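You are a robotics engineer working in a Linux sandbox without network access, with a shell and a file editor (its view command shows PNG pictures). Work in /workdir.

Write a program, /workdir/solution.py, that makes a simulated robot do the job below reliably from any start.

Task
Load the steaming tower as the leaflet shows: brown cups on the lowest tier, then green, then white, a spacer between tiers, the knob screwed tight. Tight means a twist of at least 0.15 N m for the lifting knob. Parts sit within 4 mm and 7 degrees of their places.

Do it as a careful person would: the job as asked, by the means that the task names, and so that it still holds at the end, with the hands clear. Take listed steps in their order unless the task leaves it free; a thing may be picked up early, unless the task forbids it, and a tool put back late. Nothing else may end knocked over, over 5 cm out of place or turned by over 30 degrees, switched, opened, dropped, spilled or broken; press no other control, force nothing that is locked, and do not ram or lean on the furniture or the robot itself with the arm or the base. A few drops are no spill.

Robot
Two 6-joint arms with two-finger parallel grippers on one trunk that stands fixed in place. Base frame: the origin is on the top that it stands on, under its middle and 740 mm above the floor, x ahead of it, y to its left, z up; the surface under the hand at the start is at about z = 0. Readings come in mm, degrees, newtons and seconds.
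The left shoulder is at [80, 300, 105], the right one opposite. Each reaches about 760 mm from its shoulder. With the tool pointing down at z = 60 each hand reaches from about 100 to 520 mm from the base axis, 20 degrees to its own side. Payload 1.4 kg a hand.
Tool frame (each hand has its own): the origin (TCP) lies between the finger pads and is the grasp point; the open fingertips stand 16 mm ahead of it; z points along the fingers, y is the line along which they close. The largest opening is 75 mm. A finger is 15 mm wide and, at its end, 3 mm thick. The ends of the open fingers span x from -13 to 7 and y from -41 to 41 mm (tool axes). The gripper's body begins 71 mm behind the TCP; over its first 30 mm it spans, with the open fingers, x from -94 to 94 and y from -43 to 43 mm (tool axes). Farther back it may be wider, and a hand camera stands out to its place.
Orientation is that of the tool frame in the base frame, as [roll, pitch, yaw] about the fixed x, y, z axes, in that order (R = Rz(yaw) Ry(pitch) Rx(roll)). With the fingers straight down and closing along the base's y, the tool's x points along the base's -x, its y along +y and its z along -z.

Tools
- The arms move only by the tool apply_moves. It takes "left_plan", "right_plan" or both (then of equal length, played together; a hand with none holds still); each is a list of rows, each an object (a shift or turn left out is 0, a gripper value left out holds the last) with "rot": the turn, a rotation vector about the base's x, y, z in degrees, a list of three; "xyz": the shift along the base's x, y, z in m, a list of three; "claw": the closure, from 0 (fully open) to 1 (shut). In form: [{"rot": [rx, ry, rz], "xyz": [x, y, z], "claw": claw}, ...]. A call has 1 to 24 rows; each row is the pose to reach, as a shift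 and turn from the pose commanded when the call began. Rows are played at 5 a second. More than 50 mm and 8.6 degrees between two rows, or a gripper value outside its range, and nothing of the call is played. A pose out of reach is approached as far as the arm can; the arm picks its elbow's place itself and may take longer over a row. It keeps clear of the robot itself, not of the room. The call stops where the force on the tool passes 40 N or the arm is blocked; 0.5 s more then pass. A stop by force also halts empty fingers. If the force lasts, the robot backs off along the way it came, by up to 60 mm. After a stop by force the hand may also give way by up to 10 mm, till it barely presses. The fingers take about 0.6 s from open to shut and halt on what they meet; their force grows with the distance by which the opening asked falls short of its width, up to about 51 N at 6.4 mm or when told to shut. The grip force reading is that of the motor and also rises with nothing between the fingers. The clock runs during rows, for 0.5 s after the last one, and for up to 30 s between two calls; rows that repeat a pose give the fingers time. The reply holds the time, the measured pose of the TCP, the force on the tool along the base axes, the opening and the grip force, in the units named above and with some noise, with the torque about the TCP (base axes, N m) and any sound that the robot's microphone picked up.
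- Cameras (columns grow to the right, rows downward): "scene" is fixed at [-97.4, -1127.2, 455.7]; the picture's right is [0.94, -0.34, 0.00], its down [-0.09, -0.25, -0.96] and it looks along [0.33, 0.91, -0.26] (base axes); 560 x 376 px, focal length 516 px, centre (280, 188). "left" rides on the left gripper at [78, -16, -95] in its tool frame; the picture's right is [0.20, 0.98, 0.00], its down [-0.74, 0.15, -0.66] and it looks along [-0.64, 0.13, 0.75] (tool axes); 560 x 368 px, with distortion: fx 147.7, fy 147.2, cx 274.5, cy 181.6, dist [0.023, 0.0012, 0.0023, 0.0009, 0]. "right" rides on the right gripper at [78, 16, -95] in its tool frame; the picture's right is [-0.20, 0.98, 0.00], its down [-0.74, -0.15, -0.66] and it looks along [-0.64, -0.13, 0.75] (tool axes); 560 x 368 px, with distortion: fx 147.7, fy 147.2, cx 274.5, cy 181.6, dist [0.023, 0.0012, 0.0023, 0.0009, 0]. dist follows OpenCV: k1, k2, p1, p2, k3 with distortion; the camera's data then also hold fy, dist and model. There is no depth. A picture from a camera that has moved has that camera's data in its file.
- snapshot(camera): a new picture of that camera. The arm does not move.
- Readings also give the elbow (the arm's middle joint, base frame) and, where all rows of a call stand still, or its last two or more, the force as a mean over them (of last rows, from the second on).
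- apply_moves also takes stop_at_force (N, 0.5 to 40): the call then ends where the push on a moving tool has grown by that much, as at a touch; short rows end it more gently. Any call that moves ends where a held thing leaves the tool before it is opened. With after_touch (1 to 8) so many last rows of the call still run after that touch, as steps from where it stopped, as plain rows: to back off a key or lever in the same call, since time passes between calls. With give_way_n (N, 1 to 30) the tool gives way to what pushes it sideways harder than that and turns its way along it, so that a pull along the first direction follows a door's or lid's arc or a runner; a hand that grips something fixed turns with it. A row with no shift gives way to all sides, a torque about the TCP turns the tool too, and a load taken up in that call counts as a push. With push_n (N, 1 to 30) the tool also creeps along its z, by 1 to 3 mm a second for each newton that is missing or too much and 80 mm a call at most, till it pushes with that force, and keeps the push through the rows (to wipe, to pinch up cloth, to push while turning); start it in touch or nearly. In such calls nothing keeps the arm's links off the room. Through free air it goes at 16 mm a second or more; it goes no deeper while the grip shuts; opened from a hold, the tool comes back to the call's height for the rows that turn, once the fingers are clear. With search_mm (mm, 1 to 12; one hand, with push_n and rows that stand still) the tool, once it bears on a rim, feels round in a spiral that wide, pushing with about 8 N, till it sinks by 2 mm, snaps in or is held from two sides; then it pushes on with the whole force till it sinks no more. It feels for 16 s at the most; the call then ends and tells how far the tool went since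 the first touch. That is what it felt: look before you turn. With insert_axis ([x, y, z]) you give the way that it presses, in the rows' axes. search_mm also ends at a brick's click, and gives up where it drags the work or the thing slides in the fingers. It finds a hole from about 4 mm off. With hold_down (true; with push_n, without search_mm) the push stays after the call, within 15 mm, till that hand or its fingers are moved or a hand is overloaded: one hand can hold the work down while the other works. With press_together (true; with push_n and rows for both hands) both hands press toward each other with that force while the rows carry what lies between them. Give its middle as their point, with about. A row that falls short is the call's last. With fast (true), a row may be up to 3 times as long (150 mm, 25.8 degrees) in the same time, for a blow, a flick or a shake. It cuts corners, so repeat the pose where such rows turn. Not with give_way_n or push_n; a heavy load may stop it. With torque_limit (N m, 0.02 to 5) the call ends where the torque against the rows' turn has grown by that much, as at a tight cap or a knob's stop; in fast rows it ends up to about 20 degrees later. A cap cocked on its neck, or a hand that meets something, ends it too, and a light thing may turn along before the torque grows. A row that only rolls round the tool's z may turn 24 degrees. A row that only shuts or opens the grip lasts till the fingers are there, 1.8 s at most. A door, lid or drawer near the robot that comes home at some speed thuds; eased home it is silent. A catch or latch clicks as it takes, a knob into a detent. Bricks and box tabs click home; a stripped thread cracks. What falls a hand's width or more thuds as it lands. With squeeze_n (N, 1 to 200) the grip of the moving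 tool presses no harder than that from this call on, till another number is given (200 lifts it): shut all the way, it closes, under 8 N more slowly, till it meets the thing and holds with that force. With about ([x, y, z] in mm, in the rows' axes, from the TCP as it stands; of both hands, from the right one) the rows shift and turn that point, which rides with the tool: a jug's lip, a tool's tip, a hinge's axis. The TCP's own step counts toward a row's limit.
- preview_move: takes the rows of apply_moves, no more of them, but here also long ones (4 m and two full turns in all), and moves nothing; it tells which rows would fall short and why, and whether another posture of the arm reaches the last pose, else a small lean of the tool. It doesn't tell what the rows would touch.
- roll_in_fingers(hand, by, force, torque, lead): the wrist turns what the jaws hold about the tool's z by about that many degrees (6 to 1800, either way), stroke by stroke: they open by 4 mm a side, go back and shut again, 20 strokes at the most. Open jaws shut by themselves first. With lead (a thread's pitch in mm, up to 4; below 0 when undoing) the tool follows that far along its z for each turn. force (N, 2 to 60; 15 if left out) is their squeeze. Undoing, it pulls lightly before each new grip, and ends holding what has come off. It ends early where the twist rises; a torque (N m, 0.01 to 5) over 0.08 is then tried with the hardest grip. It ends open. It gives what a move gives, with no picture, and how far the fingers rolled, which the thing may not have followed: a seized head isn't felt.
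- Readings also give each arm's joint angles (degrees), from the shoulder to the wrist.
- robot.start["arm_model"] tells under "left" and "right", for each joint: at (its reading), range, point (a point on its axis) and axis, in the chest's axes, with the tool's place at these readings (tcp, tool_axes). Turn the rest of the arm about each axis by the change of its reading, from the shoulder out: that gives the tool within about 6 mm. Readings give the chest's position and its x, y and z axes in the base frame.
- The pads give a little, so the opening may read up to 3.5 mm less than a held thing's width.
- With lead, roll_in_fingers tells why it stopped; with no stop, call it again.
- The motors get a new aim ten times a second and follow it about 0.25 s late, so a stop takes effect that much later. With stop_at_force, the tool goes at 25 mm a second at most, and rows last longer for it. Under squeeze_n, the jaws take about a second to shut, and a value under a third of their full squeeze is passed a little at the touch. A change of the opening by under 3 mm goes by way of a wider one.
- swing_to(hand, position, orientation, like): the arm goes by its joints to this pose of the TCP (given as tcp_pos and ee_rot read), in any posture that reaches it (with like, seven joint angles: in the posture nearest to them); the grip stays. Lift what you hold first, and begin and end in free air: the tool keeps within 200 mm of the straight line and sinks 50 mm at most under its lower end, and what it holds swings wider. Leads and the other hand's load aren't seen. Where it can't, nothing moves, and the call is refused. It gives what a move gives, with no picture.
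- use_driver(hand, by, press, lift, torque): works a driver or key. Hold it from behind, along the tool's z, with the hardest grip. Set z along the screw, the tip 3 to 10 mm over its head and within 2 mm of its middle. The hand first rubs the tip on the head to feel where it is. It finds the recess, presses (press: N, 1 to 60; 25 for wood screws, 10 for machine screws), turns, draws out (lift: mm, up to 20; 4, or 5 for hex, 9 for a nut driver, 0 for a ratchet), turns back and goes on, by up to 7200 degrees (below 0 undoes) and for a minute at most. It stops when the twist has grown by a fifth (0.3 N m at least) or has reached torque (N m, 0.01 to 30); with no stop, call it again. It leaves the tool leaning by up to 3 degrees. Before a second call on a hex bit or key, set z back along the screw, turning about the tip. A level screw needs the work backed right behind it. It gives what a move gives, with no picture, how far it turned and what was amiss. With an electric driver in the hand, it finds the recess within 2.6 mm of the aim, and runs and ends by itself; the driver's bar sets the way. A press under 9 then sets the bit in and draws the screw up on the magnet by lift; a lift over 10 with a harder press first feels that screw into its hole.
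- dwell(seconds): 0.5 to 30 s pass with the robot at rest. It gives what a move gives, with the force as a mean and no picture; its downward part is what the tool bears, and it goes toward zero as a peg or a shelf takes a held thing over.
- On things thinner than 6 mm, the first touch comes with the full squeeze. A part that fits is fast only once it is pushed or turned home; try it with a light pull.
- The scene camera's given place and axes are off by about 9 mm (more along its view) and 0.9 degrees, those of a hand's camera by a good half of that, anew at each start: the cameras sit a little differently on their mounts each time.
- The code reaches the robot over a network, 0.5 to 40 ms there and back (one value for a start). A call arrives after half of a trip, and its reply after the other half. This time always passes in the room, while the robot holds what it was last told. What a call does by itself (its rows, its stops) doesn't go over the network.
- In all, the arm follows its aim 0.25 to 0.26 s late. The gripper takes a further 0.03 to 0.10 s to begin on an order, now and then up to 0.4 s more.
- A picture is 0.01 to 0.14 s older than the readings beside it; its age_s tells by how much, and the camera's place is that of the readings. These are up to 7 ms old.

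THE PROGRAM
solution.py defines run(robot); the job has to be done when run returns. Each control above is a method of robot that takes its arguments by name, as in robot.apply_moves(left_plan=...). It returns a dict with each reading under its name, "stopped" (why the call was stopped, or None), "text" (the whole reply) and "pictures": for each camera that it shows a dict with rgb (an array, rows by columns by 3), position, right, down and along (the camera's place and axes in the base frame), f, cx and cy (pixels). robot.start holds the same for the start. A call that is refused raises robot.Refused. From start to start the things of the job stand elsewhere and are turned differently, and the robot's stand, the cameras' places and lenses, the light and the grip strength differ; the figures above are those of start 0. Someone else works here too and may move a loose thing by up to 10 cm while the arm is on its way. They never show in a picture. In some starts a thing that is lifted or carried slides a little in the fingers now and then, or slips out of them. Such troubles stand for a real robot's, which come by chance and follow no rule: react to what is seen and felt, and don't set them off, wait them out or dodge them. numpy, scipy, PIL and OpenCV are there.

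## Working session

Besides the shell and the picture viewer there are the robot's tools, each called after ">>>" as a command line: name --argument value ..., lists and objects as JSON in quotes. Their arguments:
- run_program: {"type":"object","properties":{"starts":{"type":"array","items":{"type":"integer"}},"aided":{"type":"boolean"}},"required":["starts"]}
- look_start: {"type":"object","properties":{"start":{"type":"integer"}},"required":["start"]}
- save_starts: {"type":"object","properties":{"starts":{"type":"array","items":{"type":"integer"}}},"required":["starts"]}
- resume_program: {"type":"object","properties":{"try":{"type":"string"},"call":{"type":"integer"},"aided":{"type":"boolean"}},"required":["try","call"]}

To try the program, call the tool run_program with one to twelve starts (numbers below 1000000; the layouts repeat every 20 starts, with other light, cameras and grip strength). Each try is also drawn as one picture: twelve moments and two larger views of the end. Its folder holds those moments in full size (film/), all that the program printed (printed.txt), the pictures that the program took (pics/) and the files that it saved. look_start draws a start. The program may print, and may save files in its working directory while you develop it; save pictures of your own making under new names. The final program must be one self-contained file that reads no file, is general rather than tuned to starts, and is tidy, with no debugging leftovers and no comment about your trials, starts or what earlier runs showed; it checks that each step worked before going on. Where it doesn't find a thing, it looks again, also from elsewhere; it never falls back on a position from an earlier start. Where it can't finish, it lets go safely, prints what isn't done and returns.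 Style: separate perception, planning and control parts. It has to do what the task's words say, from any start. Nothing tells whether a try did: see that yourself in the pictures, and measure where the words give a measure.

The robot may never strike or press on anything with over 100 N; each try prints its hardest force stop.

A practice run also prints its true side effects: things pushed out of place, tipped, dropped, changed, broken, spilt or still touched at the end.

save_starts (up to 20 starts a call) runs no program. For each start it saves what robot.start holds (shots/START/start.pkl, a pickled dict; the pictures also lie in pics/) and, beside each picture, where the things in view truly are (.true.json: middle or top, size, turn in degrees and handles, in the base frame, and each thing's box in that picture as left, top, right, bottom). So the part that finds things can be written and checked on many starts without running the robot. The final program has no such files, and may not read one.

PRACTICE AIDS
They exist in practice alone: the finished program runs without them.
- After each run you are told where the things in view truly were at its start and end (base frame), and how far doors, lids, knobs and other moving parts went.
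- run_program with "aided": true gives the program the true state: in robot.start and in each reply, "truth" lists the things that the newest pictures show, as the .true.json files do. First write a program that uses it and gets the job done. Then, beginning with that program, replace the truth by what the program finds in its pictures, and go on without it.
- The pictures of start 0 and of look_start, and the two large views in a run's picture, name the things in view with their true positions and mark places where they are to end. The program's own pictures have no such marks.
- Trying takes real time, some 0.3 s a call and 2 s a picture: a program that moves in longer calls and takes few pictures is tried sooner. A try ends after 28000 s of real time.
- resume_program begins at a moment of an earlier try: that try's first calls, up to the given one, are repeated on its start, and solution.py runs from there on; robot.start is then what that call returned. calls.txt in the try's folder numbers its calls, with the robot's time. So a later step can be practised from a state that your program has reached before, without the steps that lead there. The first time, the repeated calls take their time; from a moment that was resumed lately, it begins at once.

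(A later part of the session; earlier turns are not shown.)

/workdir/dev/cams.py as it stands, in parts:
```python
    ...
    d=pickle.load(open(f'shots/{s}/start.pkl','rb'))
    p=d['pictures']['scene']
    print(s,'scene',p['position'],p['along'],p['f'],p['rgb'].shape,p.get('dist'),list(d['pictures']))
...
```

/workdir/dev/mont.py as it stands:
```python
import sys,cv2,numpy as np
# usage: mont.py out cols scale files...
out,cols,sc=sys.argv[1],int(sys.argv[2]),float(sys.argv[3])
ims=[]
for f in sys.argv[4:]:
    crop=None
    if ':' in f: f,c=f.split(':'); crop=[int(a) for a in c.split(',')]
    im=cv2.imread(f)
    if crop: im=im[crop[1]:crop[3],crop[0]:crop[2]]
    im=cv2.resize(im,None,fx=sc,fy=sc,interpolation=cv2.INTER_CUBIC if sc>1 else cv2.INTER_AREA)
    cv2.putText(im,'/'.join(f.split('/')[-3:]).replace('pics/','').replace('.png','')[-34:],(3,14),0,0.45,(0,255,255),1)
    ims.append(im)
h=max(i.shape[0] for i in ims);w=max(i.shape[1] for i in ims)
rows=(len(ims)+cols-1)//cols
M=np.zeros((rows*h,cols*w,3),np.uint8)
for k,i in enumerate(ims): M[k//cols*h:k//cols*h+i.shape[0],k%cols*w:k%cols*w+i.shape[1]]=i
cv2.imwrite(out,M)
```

View /workdir/v/a.png

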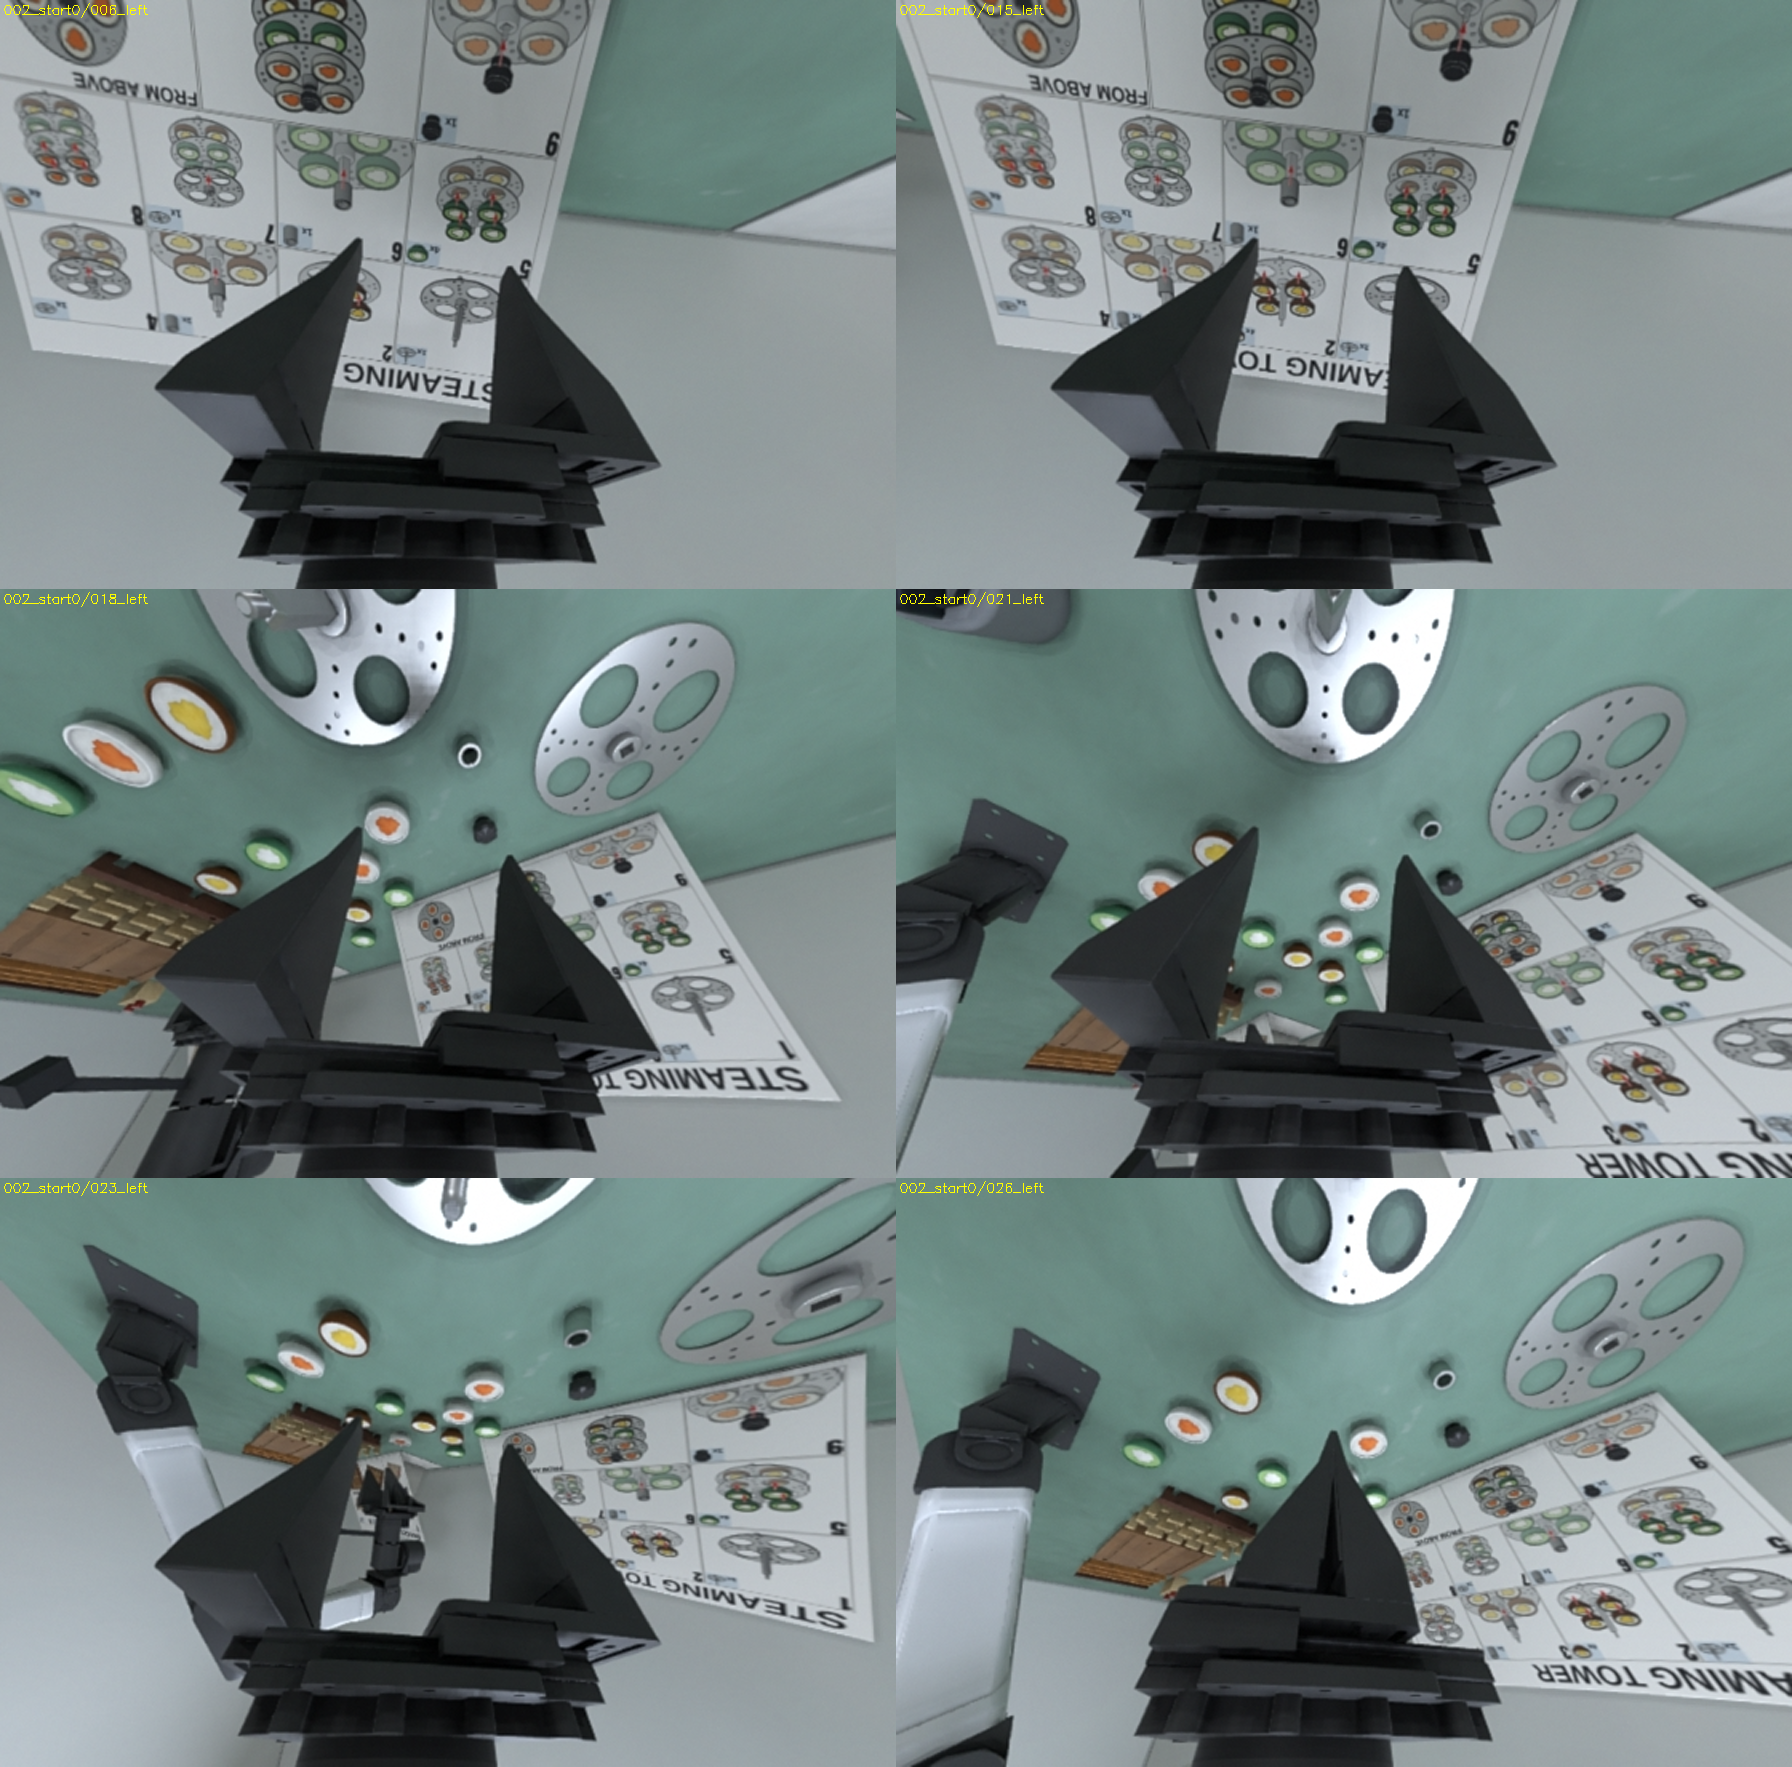

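```bash
cd /workdir; cat > dev/kin0.py <<'E'
import pickle,numpy as np
from scipy.spatial.transform import Rotation as Rot
from scipy.optimize import least_squares
def fk(h,j,P):
    s=1 if h=='right' else -1
    q=np.radians([s*j[0],j[1],j[3],j[4],s*(j[5]-90),s*j[6]])
    Ry=lambda a:Rot.from_euler('y',a).as_matrix()
    Rz=Rot.from_euler('z',q[0]).as_matrix()
    R=Ry(q[1]+q[2]+q[3])@Rot.from_euler('XZ',q[4:]).as_matrix()
    p=np.array([20,0,0])+Ry(q[1])@[0,0,264]+Ry(q[1]+q[2])@[-60,0,245]+Ry(q[1]+q[2]+q[3])@[0,0,P[0]]
    return np.array([60,-300*s,0])+Rz@p,Rz@R
np.set_printoptions(precision=2,suppress=True,linewidth=200)
for s in range(8):
    d=pickle.load(open(f'shots/{s}/start.pkl','rb'))
    for h in ('left','right'):
        m=d['arm_model'][h]; W,R=fk(h,m['at'],[74]);pt=np.array(m['point'])
        print(s,h,R.T@(m['tcp']-W),R.T@(pt[4]-W),R.T@(pt[5]-W),R.T@(pt[6]-W),Rot.from_matrix(R.T@np.array(m['tool_axes']).T).as_rotvec(degrees=True),np.array(d[h+'_tcp_pos'])-m['tcp'],d['chest position'],m['at'])
E
python3 dev/kin0.py; python3 dev/mont.py v/a.png 3 4 shots/0/pics/000_scene.png:330,70,470,250 shots/5/pics/000_scene.png:190,0,330,160 shots/10/pics/000_scene.png:260,60,400,230
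```

```text
0 left [ 43.97   0.02 166.27] [  0.08  -1.2  -74.02] [-39.49  -0.66  -0.07] [-0.01 -0.05 35.27] [ 0. -0.  0.] [  0.2  -0.2 105.1] [0.0, 0.1, 104.9] [0.61, 25.16, 0.0, 77.03, 78.16, 89.08, 0.97]
0 right [ 43.98   0.02 166.31] [  0.04   1.09 -74.05] [-39.53   0.73  -0.01] [-0.01  0.03 35.27] [-0.    0.01  0.  ] [ -0.1   0.1 104.8] [0.0, 0.1, 104.9] [0.56, 26.0, 0.0, 73.7, 81.57, 89.17, 1.0]
1 left [ 44.04   0.07 166.27] [ -0.01  -0.87 -74.02] [-39.55  -0.72  -0.06] [-0.05  0.04 35.28] [-0.   -0.   -0.01] [  0.    0.  105.2] [-0.1, 0.1, 104.9] [0.63, 25.08, 0.0, 76.69, 78.71, 89.31, 1.11]
1 right [ 43.94  -0.04 166.28] [  0.43  -0.28 -74.08] [-19.47 -34.4   -0.  ] [-0.    0.01 35.22] [ 0. -0. -0.] [  0.1  -0.1 104.9] [-0.1, 0.1, 104.9] [-61.6, 22.68, 0.0, 79.21, 78.0, 90.44, -60.49]
2 left [ 43.97  -0.01 166.28] [  0.01  -1.09 -74.03] [-39.53  -0.57  -0.08] [-0.01  0.07 35.29] [ 0.  0. -0.] [  0.1   0.1 105. ] [0.0, 0.1, 105.1] [0.64, 24.99, 0.0, 76.23, 79.88, 89.17, 0.84]
2 right [ 44.04  -0.02 166.22] [  0.71  -0.43 -74.04] [-21.71 -33.02  -0.04] [ 0.    0.01 35.26] [ 0.01 -0.01  0.  ] [ -0.2  -0.2 104.9] [0.0, 0.1, 105.1] [-57.55, 2.21, 0.0, 103.13, 75.38, 90.67, -56.69]
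3 left [ 44.03   0.06 166.3 ] [ -0.01  -0.93 -74.08] [-39.47  -0.63  -0.08] [-0.03  0.01 35.23] [-0. -0.  0.] [ -0.1   0.  105. ] [0.1, -0.0, 104.9] [0.61, 25.13, 0.0, 76.63, 78.82, 89.29, 0.92]
3 right [ 44.    -0.03 166.27] [  0.02   0.93 -73.97] [-39.52  -0.43  -0.03] [ 0.    0.   35.26] [0. 0. 0.] [  0.1   0.2 104.9] [0.1, -0.0, 104.9] [0.68, 25.86, 0.0, 73.84, 81.57, 89.29, -0.57]
4 left [ 43.96  -0.01 166.26] [ -0.04  -1.2  -74.04] [-39.54  -0.71   0.03] [-0.03 -0.01 35.26] [ 0.    0.01 -0.  ] [ -0.1   0.  104.9] [-0.1, 0.1, 104.9] [0.62, 25.07, 0.0, 76.8, 78.74, 89.11, 0.99]
4 right [ 43.95   0.01 166.28] [ -0.02   0.92 -73.98] [-39.54   0.74  -0.02] [-0.02  0.02 35.23] [ 0. -0. -0.] [ -0.1  -0.1 104.9] [-0.1, 0.1, 104.9] [0.5, 25.87, 0.0, 73.76, 81.3, 89.31, 1.08]
5 left [ 43.94   0.01 166.24] [  0.05  -1.29 -74.01] [-39.46  -0.58  -0.09] [-0.   -0.01 35.29] [ 0.01 -0.    0.01] [  0.   -0.1 105.1] [-0.1, -0.1, 104.8] [0.64, 25.09, 0.0, 76.22, 79.23, 89.01, 0.87]
5 right [ 44.    -0.08 166.33] [ -0.05   1.02 -74.02] [-39.51   0.48   0.01] [ 0.01  0.02 35.3 ] [0.   0.01 0.  ] [  0.1   0.1 104.9] [-0.1, -0.1, 104.8] [0.55, 25.86, 0.0, 73.83, 81.58, 89.2, 0.81]
6 left [ 43.98  -0.03 166.25] [ -0.    -1.14 -74.04] [-39.53  -0.68  -0.07] [-0.03  0.01 35.26] [-0.   -0.    0.01] [  0.   -0.1 105. ] [0.0, -0.1, 104.9] [0.64, 25.01, 0.0, 76.75, 78.71, 89.13, 1.01]
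6 right [ 44.01   0.03 166.29] [  0.03   0.87 -73.97] [-39.5    0.67   0.03] [-0.01 -0.01 35.25] [-0.   -0.   -0.01] [  0.    0.  105.1] [0.0, -0.1, 104.9] [0.51, 25.91, 0.0, 73.7, 81.56, 89.37, 0.95]
7 left [ 44.02  -0.02 166.22] [ -0.02  -0.82 -74.06] [-39.52  -0.64  -0.08] [-0.01  0.01 35.24] [0.   0.   0.01] [  0.1   0.1 104.9] [-0.1, -0.0, 104.9] [0.62, 25.06, 0.0, 76.59, 78.81, 89.4, 0.89]
7 right [ 43.98   0.01 166.29] [  0.67  -0.47 -74.06] [-22.07 -32.77  -0.1 ] [-0.03  0.01 35.25] [ 0.   -0.01  0.  ] [  0.    0.1 105. ] [-0.1, -0.0, 104.9] [-56.62, 2.35, 0.0, 103.01, 75.58, 90.64, -55.95]
```

View /workdir/v/a.png

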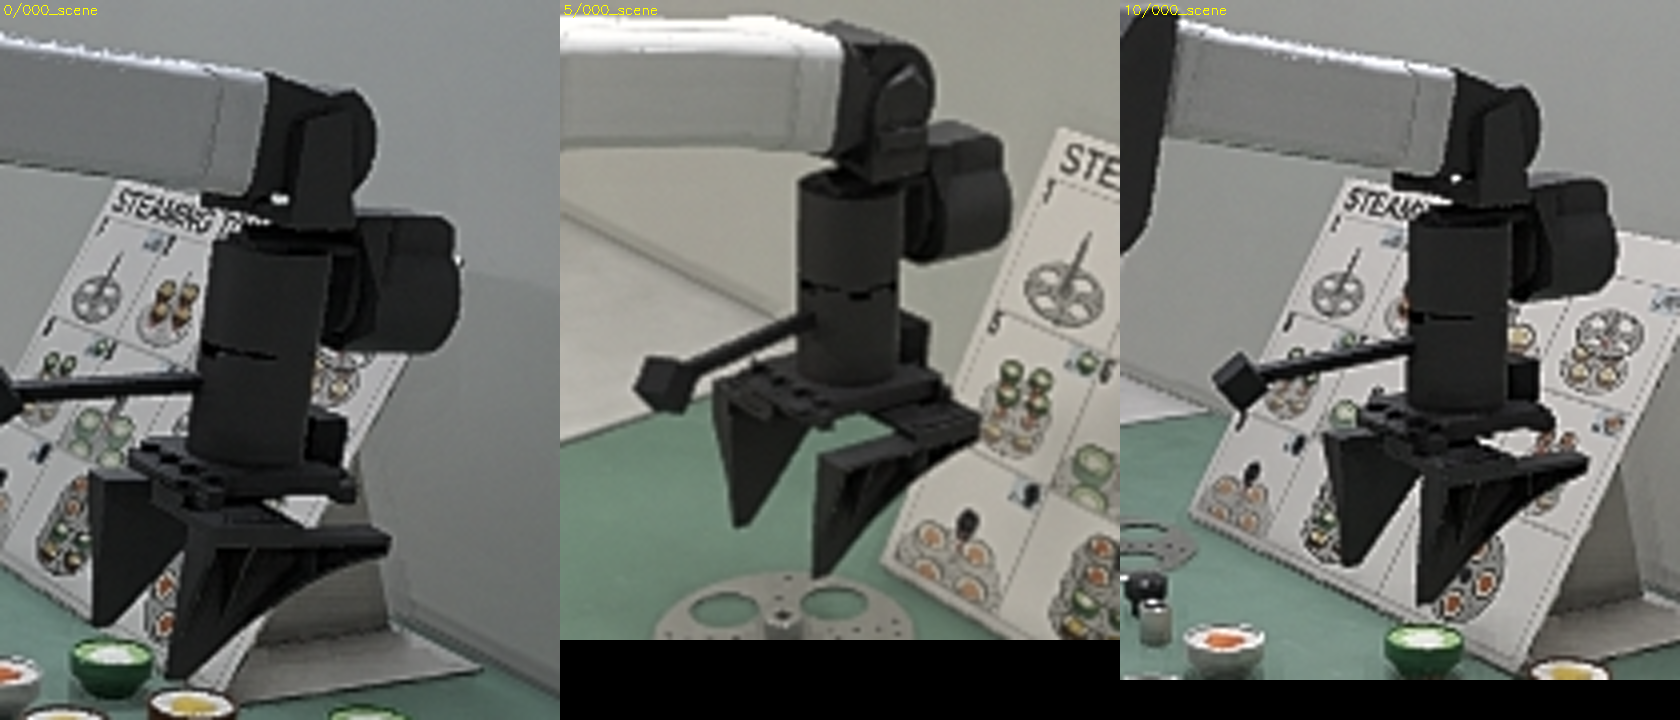

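```bash
cd /workdir; cat > dev/lib0.py <<'E'
import numpy as np, time, pickle
from scipy.spatial.transform import Rotation as Rot
SIDE={'left':-1,'right':1}
def rx(a): c,s=np.cos(a),np.sin(a); return np.array([[1,0,0],[0,c,-s],[0,s,c]])
def ry(a): c,s=np.cos(a),np.sin(a); return np.array([[c,0,s],[0,1,0],[-s,0,c]])
def rz(a): c,s=np.cos(a),np.sin(a); return np.array([[c,-s,0],[s,c,0],[0,0,1]])
TOOL=np.array([44,0,166.27]); L2=np.hypot(60,245); A2=np.arctan2(60,245)
LO=np.radians([-140,-88,2,-88,-88,-118]);HI=np.radians([140,118,175,88,88,118])
def base(h): return np.array([60,-300*SIDE[h],105.])
def fk(h,q):
    Z=rz(q[0]); P=ry(q[1]+q[2]+q[3]); R=Z@P@rx(q[4])@rz(q[5])
    w=np.array([20,0,0])+ry(q[1])@[0,0,264]+ry(q[1]+q[2])@[-60,0,245]+P@[0,0,74.03]
    return base(h)+Z@w+R@TOOL,R
def ik(h,p,R,margin=3):
    w=p-R@TOOL-base(h); q0=np.arctan2(w[1],w[0]); M=rz(-q0)@R
    q4=-np.arcsin(M[1,2]); th=np.arctan2(M[0,2],M[2,2])%(2*np.pi); q5=np.arctan2(M[1,0],M[1,1])
    a=np.hypot(w[0],w[1])-20-74.03*np.sin(th); b=w[2]-74.03*np.cos(th)
    c=(a*a+b*b-264**2-L2**2)/(2*264*L2)
    if abs(c)>0.97: return None
    e=np.arccos(c); q1=np.arctan2(a,b)-np.arctan2(L2*np.sin(e),264+L2*c); q2=e+A2
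    q=np.array([q0,q1,q2,th-q1-q2,q4,q5]); m=np.radians(margin)
    return q if (q>LO+m).all() and (q<HI-m).all() else None
def qread(h,d):
    j=d[h+'_joint angles'];s=SIDE[h]
    return np.radians([s*j[0],j[1],j[3],j[4],s*(j[5]-90),s*j[6]])
def pread(h,d): return np.array(d[h+'_tcp_pos']),Rot.from_euler('xyz',d[h+'_ee_rot'],degrees=True).as_matrix()
def orient(h,p,tilt,roll):
    b=base(h); az=np.arctan2(p[1]-b[1],p[0]-b[0])
    return rz(az)@ry(np.radians(180-tilt))@rz(np.radians(roll))
def hull(h):
    s=SIDE[h]
    return np.array([[x,y,z] for y in(-50,0,50) for x,z in((7,16),(-10,16),(-50,-25),(-94,-60),(7,-60))]+[[78+a,16*s+b,-95+c] for a in(-10,25) for b in(-16,16) for c in(-25,10)]+[[40,8*s,-100]])
class A:
    def __init__(s,robot):
        s.r=robot; s.last=robot.start; s.log=[]; s.truth=robot.start.get('truth'); s.cmd={h:pread(h,s.last) for h in SIDE}
    def rec(s,kind,r,**kw):
        if r.get('truth'): s.truth=r['truth']
        if 'time_s' in r: s.last=r
        s.log.append(dict(kind=kind,read={k:v for k,v in s.last.items() if k not in('pictures','truth')},pics=r['pictures'],truth=s.truth,cmd=dict(s.cmd),wall=time.time(),**kw))
        if r['stopped'] or 'reach' in r['text']: print('!!',len(s.log),r['stopped'],[l for l in r['text'].split('\n') if 'reach' in l])
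    def swing(s,h,p,R):
        r=s.r.swing_to(hand=h,position=[float(x) for x in p],orientation=[float(x) for x in Rot.from_matrix(R).as_euler('xyz',degrees=True)])
        s.cmd[h]=(np.array(p,float),R); s.rec('swing',r,hand=h)
    def play(s,h,poses,claw=None,**kw):
        for i in range(0,len(poses),24):
            p0,R0=s.cmd[h]
            rows=[{'xyz':[float(x) for x in (p-p0)/1000],'rot':[float(x) for x in Rot.from_matrix(R@R0.T).as_rotvec(degrees=True)]} for p,R in poses[i:i+24]]
            if claw is not None:
                for r in rows: r['claw']=claw
            r=s.r.apply_moves(**{h+'_plan':rows},**kw); s.cmd[h]=poses[i:i+24][-1]; s.rec('move',r,hand=h,rows=len(rows))
    def path(s,h,q):
        q0=ik(h,*s.cmd[h],-5)
        for n in range(1,80):
            P=[fk(h,q0+(q-q0)*k/n) for k in range(n+1)]
            if all(np.linalg.norm(a[0]-b[0])<45 and Rot.from_matrix(a[1]@b[1].T).magnitude()<np.radians(8.3) for a,b in zip(P,P[1:])): return P[1:]
    def goq(s,h,q,claw=None): s.play(h,s.path(h,q),claw)
    def go(s,h,p,tilt=0,roll=0,claw=None):
        p=np.array(p,float); q=ik(h,p,orient(h,p,tilt,roll))
        if q is None: print('no ik',h,p,tilt,roll); return False
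        s.goq(h,q,claw); return True
    def claw(s,h,c): s.play(h,[s.cmd[h]],c)
    def snap(s,c,tag=''): s.rec('snap',s.r.snapshot(camera=c),cam=c,tag=tag)
    def find(s,n): return [np.array(t['centre']) for t in s.truth if n in t['name']]
    def safe(s,h,P):
        t=s.find('tower')[0]
        for p,R in P:
            X=hull(h)@R.T+p
            if X[:,2].min()<40 or (X[:,0]>520+0.5*X[:,2]).any(): return False
            if ((np.linalg.norm(X[:,:2]-t[:2],axis=1)<60)&(X[:,2]<148)).any(): return False
        return True
    def save(s): pickle.dump(s.log,open('log.pkl','wb'))
E
cat > solution.py <<'E'
import sys; sys.path.insert(0,'/workdir/dev')
from lib0 import *
def run(robot):
    a=A(robot); rng=np.random.default_rng(int(abs(robot.start['pictures']['scene']['position'][0])))
    t0=time.time()
    for h in SIDE:
        p=np.array([260,-330.*SIDE[h],190]); a.swing(h,p,orient(h,p,20,0))
    for h in SIDE:
        for c in (0.0,0.33,0.66,1.0): a.claw(h,c); a.snap(h,'claw')
        a.claw(h,0.0)
        home=ik(h,*a.cmd[h])
        for name,k,N in ([('tower',0,14),('cup tier',0,7),('cup tier',1,7)] if h=='left' else [('tower',0,16)]):
            n=0
            for tr in range(4000):
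                t=a.find(name)[k]
                p=np.array([t[0]+rng.uniform(-130,130),t[1]+rng.uniform(-130,130),rng.uniform(55,200)])
                R=orient(h,p,rng.uniform(-10,40),rng.uniform(-100,100))
                c=R.T@(np.array([t[0],t[1],10])-p)-[78,16*SIDE[h],-95]
                if abs(c[1]/c[2])>0.5 or not -0.5<c[0]/c[2]<-0.05: continue
                q=ik(h,p,R)
                if q is None or not a.safe(h,[(p,R)]): continue
                if not a.safe(h,a.path(h,q)): continue
                a.goq(h,q); a.snap(h,name); n+=1
                if n==N: break
            print(h,name,n,tr)
            p,R=a.cmd[h]
            for tl in (20,30,40):
                p2=np.array([p[0],p[1],190]); q=ik(h,p2,orient(h,p2,tl,0))
                if q is not None and a.safe(h,a.path(h,q)): a.goq(h,q); break
            a.goq(h,home)
    a.save(); print('wall',t0,time.time())
E
```

```text
(no output)
```

>>> run_program --starts '[13,19,11]' --aided true

```text
start 13: the program ran to its end; ended at 128 s after 116 calls; force stops 0; side effects: none; picture: runs/003_start13/film.png
truly, at the start (base frame, mm): tower base middle [238.0, 43.0, 66.0], turned 3.0 degrees; bean cake cup middle [335.0, -267.0, 13.0], turned 145.0 degrees; bean cake cup middle [253.0, -86.0, 13.0], turned -88.0 degrees; bean cake cup middle [507.0, -181.0, 13.0], turned 5.0 degrees; bean cake cup middle [417.0, -182.0, 13.0], turned -121.0 degrees; tier spacer middle [314.0, 172.0, 13.0], turned -111.0 degrees; cup tier middle [439.0, 235.0, 9.0], turned -81.0 degrees; pandan cake cup middle [180.0, -275.0, 13.0], turned 41.0 degrees; pandan cake cup middle [469.0, -22.0, 13.0], turned 2.0 degrees; pandan cake cup middle [335.0, -180.0, 13.0], turned 98.0 degrees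; pandan cake cup middle [543.0, -274.0, 13.0], turned 79.0 degrees; tier spacer middle [261.0, 180.0, 13.0], turned -34.0 degrees; cup tier middle [410.0, 453.0, 9.0], turned -74.0 degrees; shrimp cake cup middle [464.0, -267.0, 13.0], turned -84.0 degrees; shrimp cake cup middle [335.0, -97.0, 13.0], turned 51.0 degrees; shrimp cake cup middle [144.0, -144.0, 13.0], turned -73.0 degrees
truly, at the end (base frame, mm): tower base middle [238.0, 43.0, 66.0], turned 3.0 degrees; bean cake cup middle [335.0, -267.0, 13.0], turned 145.0 degrees; bean cake cup middle [253.0, -86.0, 13.0], turned -88.0 degrees; bean cake cup middle [507.0, -181.0, 13.0], turned 5.0 degrees; bean cake cup middle [417.0, -182.0, 13.0], turned -121.0 degrees; tier spacer middle [314.0, 172.0, 13.0], turned -111.0 degrees; cup tier middle [439.0, 235.0, 9.0], turned -81.0 degrees; pandan cake cup middle [180.0, -275.0, 13.0], turned 41.0 degrees; pandan cake cup middle [469.0, -22.0, 13.0], turned 2.0 degrees; pandan cake cup middle [335.0, -180.0, 13.0], turned 98.0 degrees; pandan cake cup middle [543.0, -274.0, 13.0], turned 79.0 degrees; tier spacer middle [261.0, 180.0, 13.0], turned -34.0 degrees; cup tier middle [410.0, 453.0, 9.0], turned -74.0 degrees; shrimp cake cup middle [464.0, -267.0, 13.0], turned -84.0 degrees; shrimp cake cup middle [335.0, -97.0, 13.0], turned 51.0 degrees; shrimp cake cup middle [144.0, -144.0, 13.0], turned -73.0 degrees
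!! 38 None ["left hand out of reach, approached as far as the arm can: row 7 (row 7: the arm would meet the robot's body; short by 10.0 mm and 5.0 degrees)"]
left tower 14 136
left cup tier 7 40
!! 62 None ['left hand out of reach, approached as far as the arm can: row 4 (row 4: joint 4 at its end (1 is at the shoulder); short by 32.0 mm and 8.0 degrees)']
left cup tier 7 41
right tower 16 286
wall 1797947175.5133011 1797947393.3221526

start 19: the program ran to its end; ended at 125 s after 116 calls; force stops 0; side effects: none; picture: runs/003_start19/film.png
truly, at the start (base frame, mm): tower base middle [228.0, -56.0, 66.0], turned 89.0 degrees; bean cake cup middle [335.0, -367.0, 13.0], turned 145.0 degrees; bean cake cup middle [208.0, -189.0, 13.0], turned -101.0 degrees; bean cake cup middle [524.0, -286.0, 13.0], turned 12.0 degrees; bean cake cup middle [417.0, -282.0, 13.0], turned -121.0 degrees; tier spacer middle [274.0, 67.0, 13.0], turned -52.0 degrees; cup tier middle [432.0, 141.0, 9.0], turned -84.0 degrees; pandan cake cup middle [156.0, -287.0, 13.0], turned -19.0 degrees; pandan cake cup middle [499.0, -197.0, 13.0], turned -27.0 degrees; pandan cake cup middle [335.0, -280.0, 13.0], turned 98.0 degrees; pandan cake cup middle [540.0, -385.0, 13.0], turned 78.0 degrees; tier spacer middle [178.0, 86.0, 13.0], turned -56.0 degrees; cup tier middle [274.0, 311.0, 9.0], turned -105.0 degrees; shrimp cake cup middle [456.0, -365.0, 13.0], turned -89.0 degrees; shrimp cake cup middle [335.0, -197.0, 13.0], turned 51.0 degrees; shrimp cake cup middle [248.0, -284.0, 13.0], turned -45.0 degrees
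truly, at the end (base frame, mm): tower base middle [228.0, -56.0, 66.0], turned 89.0 degrees; bean cake cup middle [335.0, -367.0, 13.0], turned 145.0 degrees; bean cake cup middle [208.0, -189.0, 13.0], turned -101.0 degrees; bean cake cup middle [524.0, -286.0, 13.0], turned 12.0 degrees; bean cake cup middle [417.0, -282.0, 13.0], turned -121.0 degrees; tier spacer middle [274.0, 67.0, 13.0], turned -52.0 degrees; cup tier middle [432.0, 141.0, 9.0], turned -84.0 degrees; pandan cake cup middle [156.0, -287.0, 13.0], turned -19.0 degrees; pandan cake cup middle [499.0, -197.0, 13.0], turned -27.0 degrees; pandan cake cup middle [335.0, -280.0, 13.0], turned 98.0 degrees; pandan cake cup middle [540.0, -385.0, 13.0], turned 78.0 degrees; tier spacer middle [178.0, 86.0, 13.0], turned -56.0 degrees; cup tier middle [274.0, 311.0, 9.0], turned -105.0 degrees; shrimp cake cup middle [456.0, -365.0, 13.0], turned -89.0 degrees; shrimp cake cup middle [335.0, -197.0, 13.0], turned 51.0 degrees; shrimp cake cup middle [248.0, -284.0, 13.0], turned -45.0 degrees
left tower 14 162
left cup tier 7 26
left cup tier 7 41
right tower 16 296
wall 1797947176.4930778 1797947389.2454994

start 11: the program ran to its end; ended at 124 s after 116 calls; force stops 0; side effects: none; picture: runs/003_start11/film.png
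truly, at the start (base frame, mm): tower base middle [300.0, 5.0, 66.0], turned -91.0 degrees; bean cake cup middle [334.0, -324.0, 13.0], turned 149.0 degrees; bean cake cup middle [166.0, -79.0, 13.0], turned -57.0 degrees; bean cake cup middle [506.0, -238.0, 13.0], turned 8.0 degrees; bean cake cup middle [417.0, -232.0, 13.0], turned -121.0 degrees; tier spacer middle [135.0, 13.0, 13.0], turned -59.0 degrees; cup tier middle [438.0, 200.0, 9.0], turned -78.0 degrees; pandan cake cup middle [225.0, -353.0, 13.0], turned -10.0 degrees; pandan cake cup middle [499.0, -147.0, 13.0], turned -27.0 degrees; pandan cake cup middle [335.0, -230.0, 13.0], turned 98.0 degrees; pandan cake cup middle [504.0, -333.0, 13.0], turned 73.0 degrees; tier spacer middle [247.0, 173.0, 13.0], turned 6.0 degrees; cup tier middle [234.0, 338.0, 9.0], turned -98.0 degrees; shrimp cake cup middle [417.0, -315.0, 13.0], turned -74.0 degrees; shrimp cake cup middle [302.0, -152.0, 13.0], turned 80.0 degrees; shrimp cake cup middle [387.0, -140.0, 13.0], turned -161.0 degrees
truly, at the end (base frame, mm): tower base middle [300.0, 5.0, 66.0], turned -91.0 degrees; bean cake cup middle [334.0, -324.0, 13.0], turned 149.0 degrees; bean cake cup middle [166.0, -79.0, 13.0], turned -57.0 degrees; bean cake cup middle [506.0, -238.0, 13.0], turned 8.0 degrees; bean cake cup middle [417.0, -232.0, 13.0], turned -121.0 degrees; tier spacer middle [135.0, 13.0, 13.0], turned -59.0 degrees; cup tier middle [438.0, 200.0, 9.0], turned -78.0 degrees; pandan cake cup middle [225.0, -353.0, 13.0], turned -10.0 degrees; pandan cake cup middle [499.0, -147.0, 13.0], turned -27.0 degrees; pandan cake cup middle [335.0, -230.0, 13.0], turned 98.0 degrees; pandan cake cup middle [504.0, -333.0, 13.0],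 turned 73.0 degrees; tier spacer middle [247.0, 173.0, 13.0], turned 6.0 degrees; cup tier middle [234.0, 338.0, 9.0], turned -98.0 degrees; shrimp cake cup middle [417.0, -315.0, 13.0], turned -74.0 degrees; shrimp cake cup middle [302.0, -152.0, 13.0], turned 80.0 degrees; shrimp cake cup middle [387.0, -140.0, 13.0], turned -161.0 degrees
left tower 14 214
left cup tier 7 47
left cup tier 7 32
right tower 16 169
wall 1797947178.3050563 1797947388.8511128
```

```bash
cd /workdir; cat > dev/vis0.py <<'E'
import pickle,numpy as np,cv2
def load(run): return pickle.load(open(f'/workdir/runs/{run}/log.pkl','rb'))
def cam(p): return np.array(p['position']),np.array([p['right'],p['down'],p['along']]).T
def projc(p,X):
    x=X[...,0]/X[...,2];y=X[...,1]/X[...,2]; k1,k2,p1,p2,k3=p.get('dist',np.zeros(5)); r=x*x+y*y; g=1+r*(k1+r*(k2+r*k3))
    return np.stack([p['f']*(x*g+2*p1*x*y+p2*(r+2*x*x))+p['cx'],p.get('fy',p['f'])*(y*g+p1*(r+2*y*y)+2*p2*x*y)+p['cy']],-1)
def lookat(p,T,size,n=400,pose=None):
    c,R=pose or cam(p); z=T-c; d=np.linalg.norm(z); z=z/d; x=np.cross(z,[0,0,1]); x/=np.linalg.norm(x); y=np.cross(z,x)
    g=np.linspace(-size/2,size/2,n); X=T+g[None,:,None]*x+g[:,None,None]*y
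    uv=projc(p,(X-c)@R).astype(np.float32)
    return cv2.remap(p['rgb'],uv[...,0],uv[...,1],cv2.INTER_CUBIC)
def mont(ims,cols,out):
    h=max(i.shape[0] for i in ims);w=max(i.shape[1] for i in ims); rows=(len(ims)+cols-1)//cols
    M=np.zeros((rows*h,cols*w,3),np.uint8)
    for k,i in enumerate(ims): M[k//cols*h:k//cols*h+i.shape[0],k%cols*w:k%cols*w+i.shape[1]]=i
    cv2.imwrite(out,M[...,::-1])
E
cd dev; python3 - <<'E'
from vis0 import *
ims=[]
for run in ['003_start13','003_start19','003_start11']:
    L=[e for e in load(run) if e['kind']=='snap' and e['tag']=='tower']
    T=np.array(L[0]['truth'][0]['centre'])
    L.sort(key=lambda e:e['pics'][e['cam']]['position'][2]+0.3*np.linalg.norm(e['pics'][e['cam']]['position']-T))
    for e in L[:4]: ims.append(lookat(e['pics'][e['cam']],T-[0,0,15],230,450))
mont(ims,4,'../v/a.png')
E
```

```text
(no output)
```

View /workdir/v/a.png

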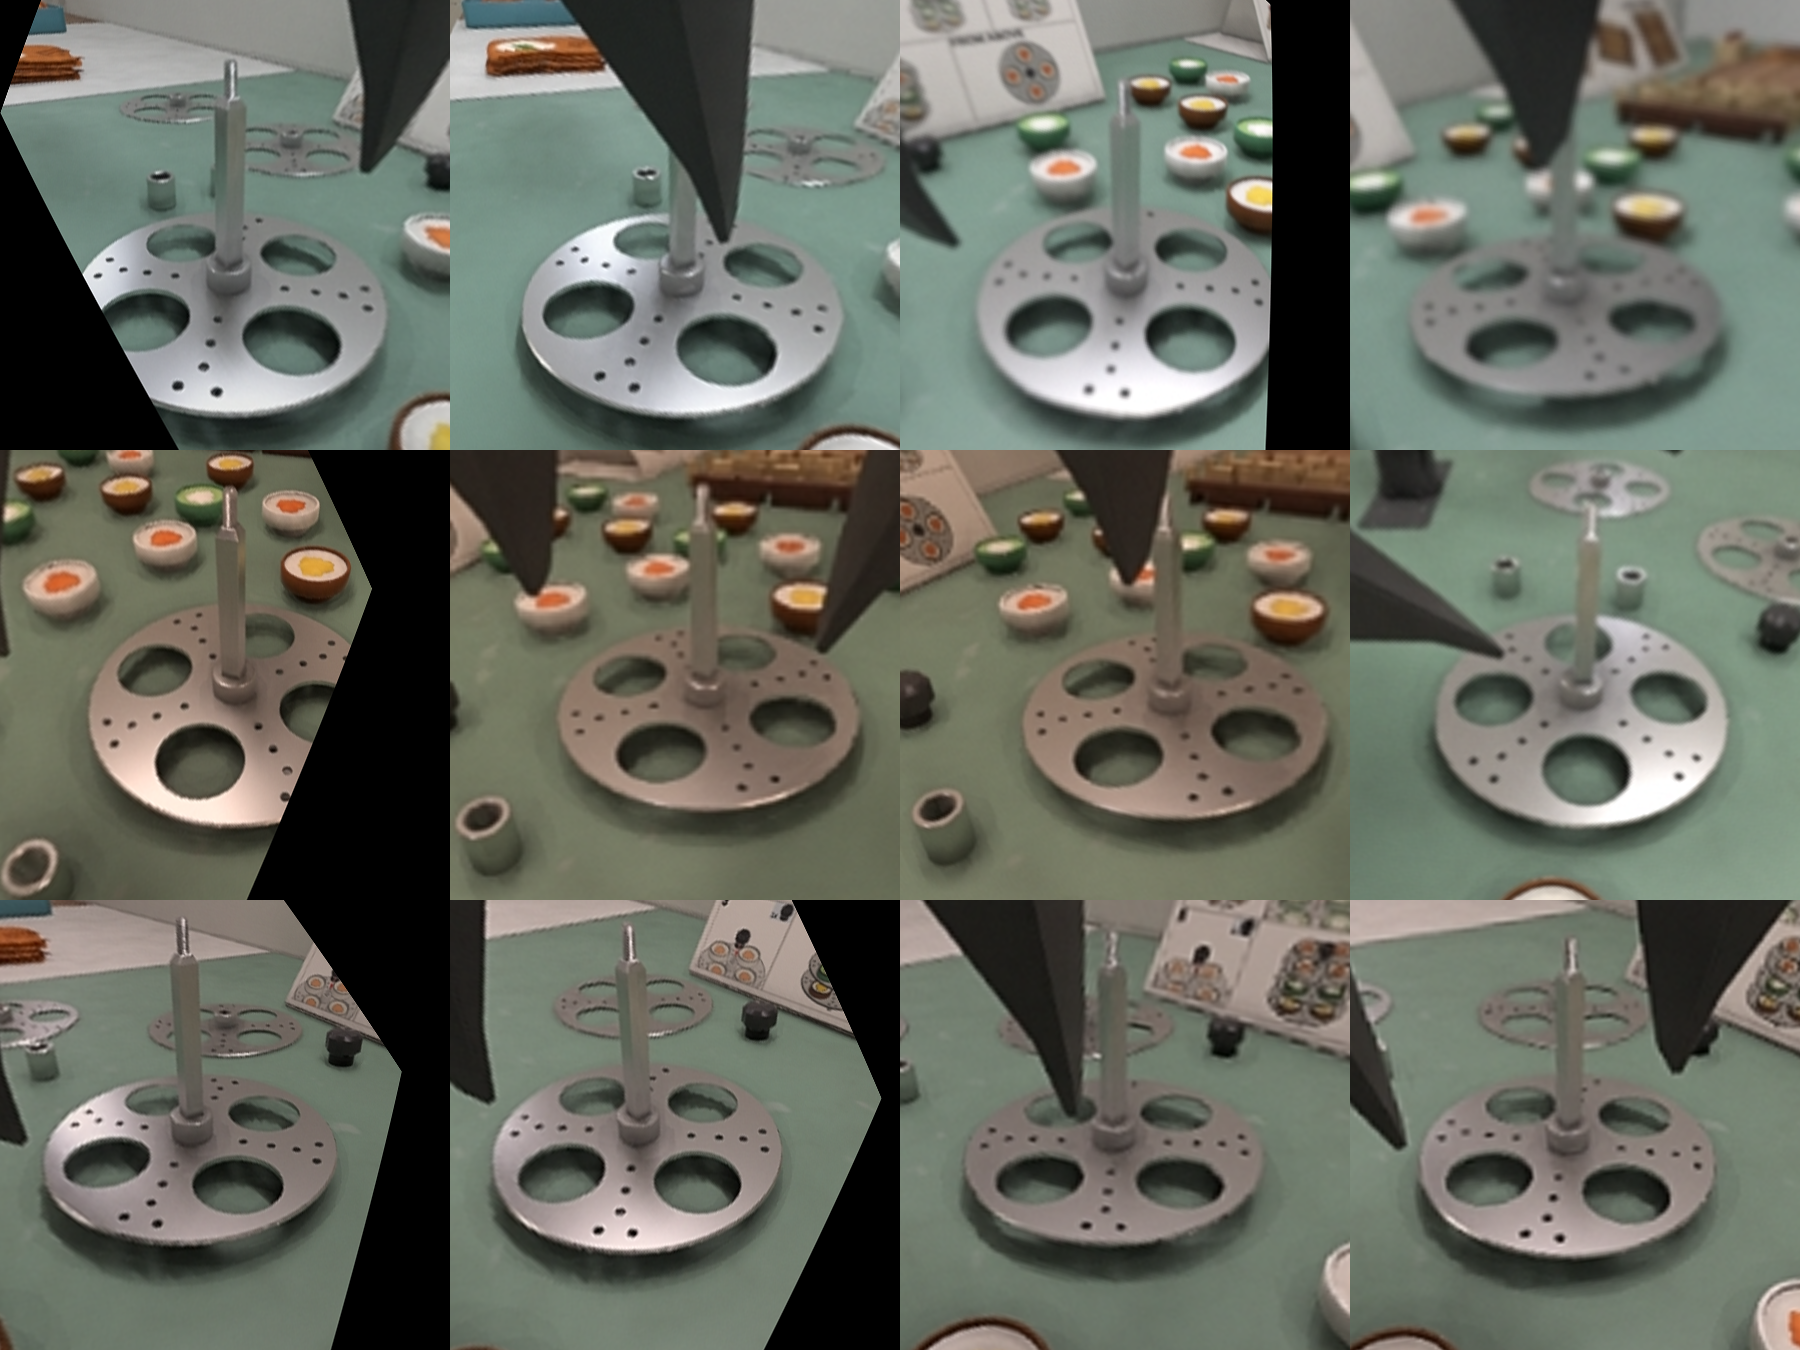

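```bash
cd /workdir/dev; cat >> vis0.py <<'E'
def top(p,T,size,n=400,pose=None):
    c,R=pose or cam(p)
    g=np.linspace(-size/2,size/2,n); X=T+g[None,:,None]*np.array([1,0,0])+g[:,None,None]*np.array([0,-1,0])
    uv=projc(p,(X-c)@R).astype(np.float32)
    return cv2.remap(p['rgb'],uv[...,0],uv[...,1],cv2.INTER_CUBIC)
E
python3 - <<'E'
from vis0 import *
ims=[]
for run in ['003_start13','003_start19','003_start11']:
    L=[e for e in load(run) if e['kind']=='snap' and e['tag']=='cup tier']
    Ts=[np.array(t['centre']) for t in L[0]['truth'] if t['name']=='cup tier']
    LL=[(e,Ts[k//7]) for k,e in enumerate(L)]
    LL.sort(key=lambda a:a[0]['pics']['left']['position'][2])
    for e,T in LL[:2]: ims.append(lookat(e['pics']['left'],T,170,450)); ims.append(top(e['pics']['left'],T-[0,0,7],225,450))
mont(ims,4,'../v/a.png')
E
```

```text
(no output)
```

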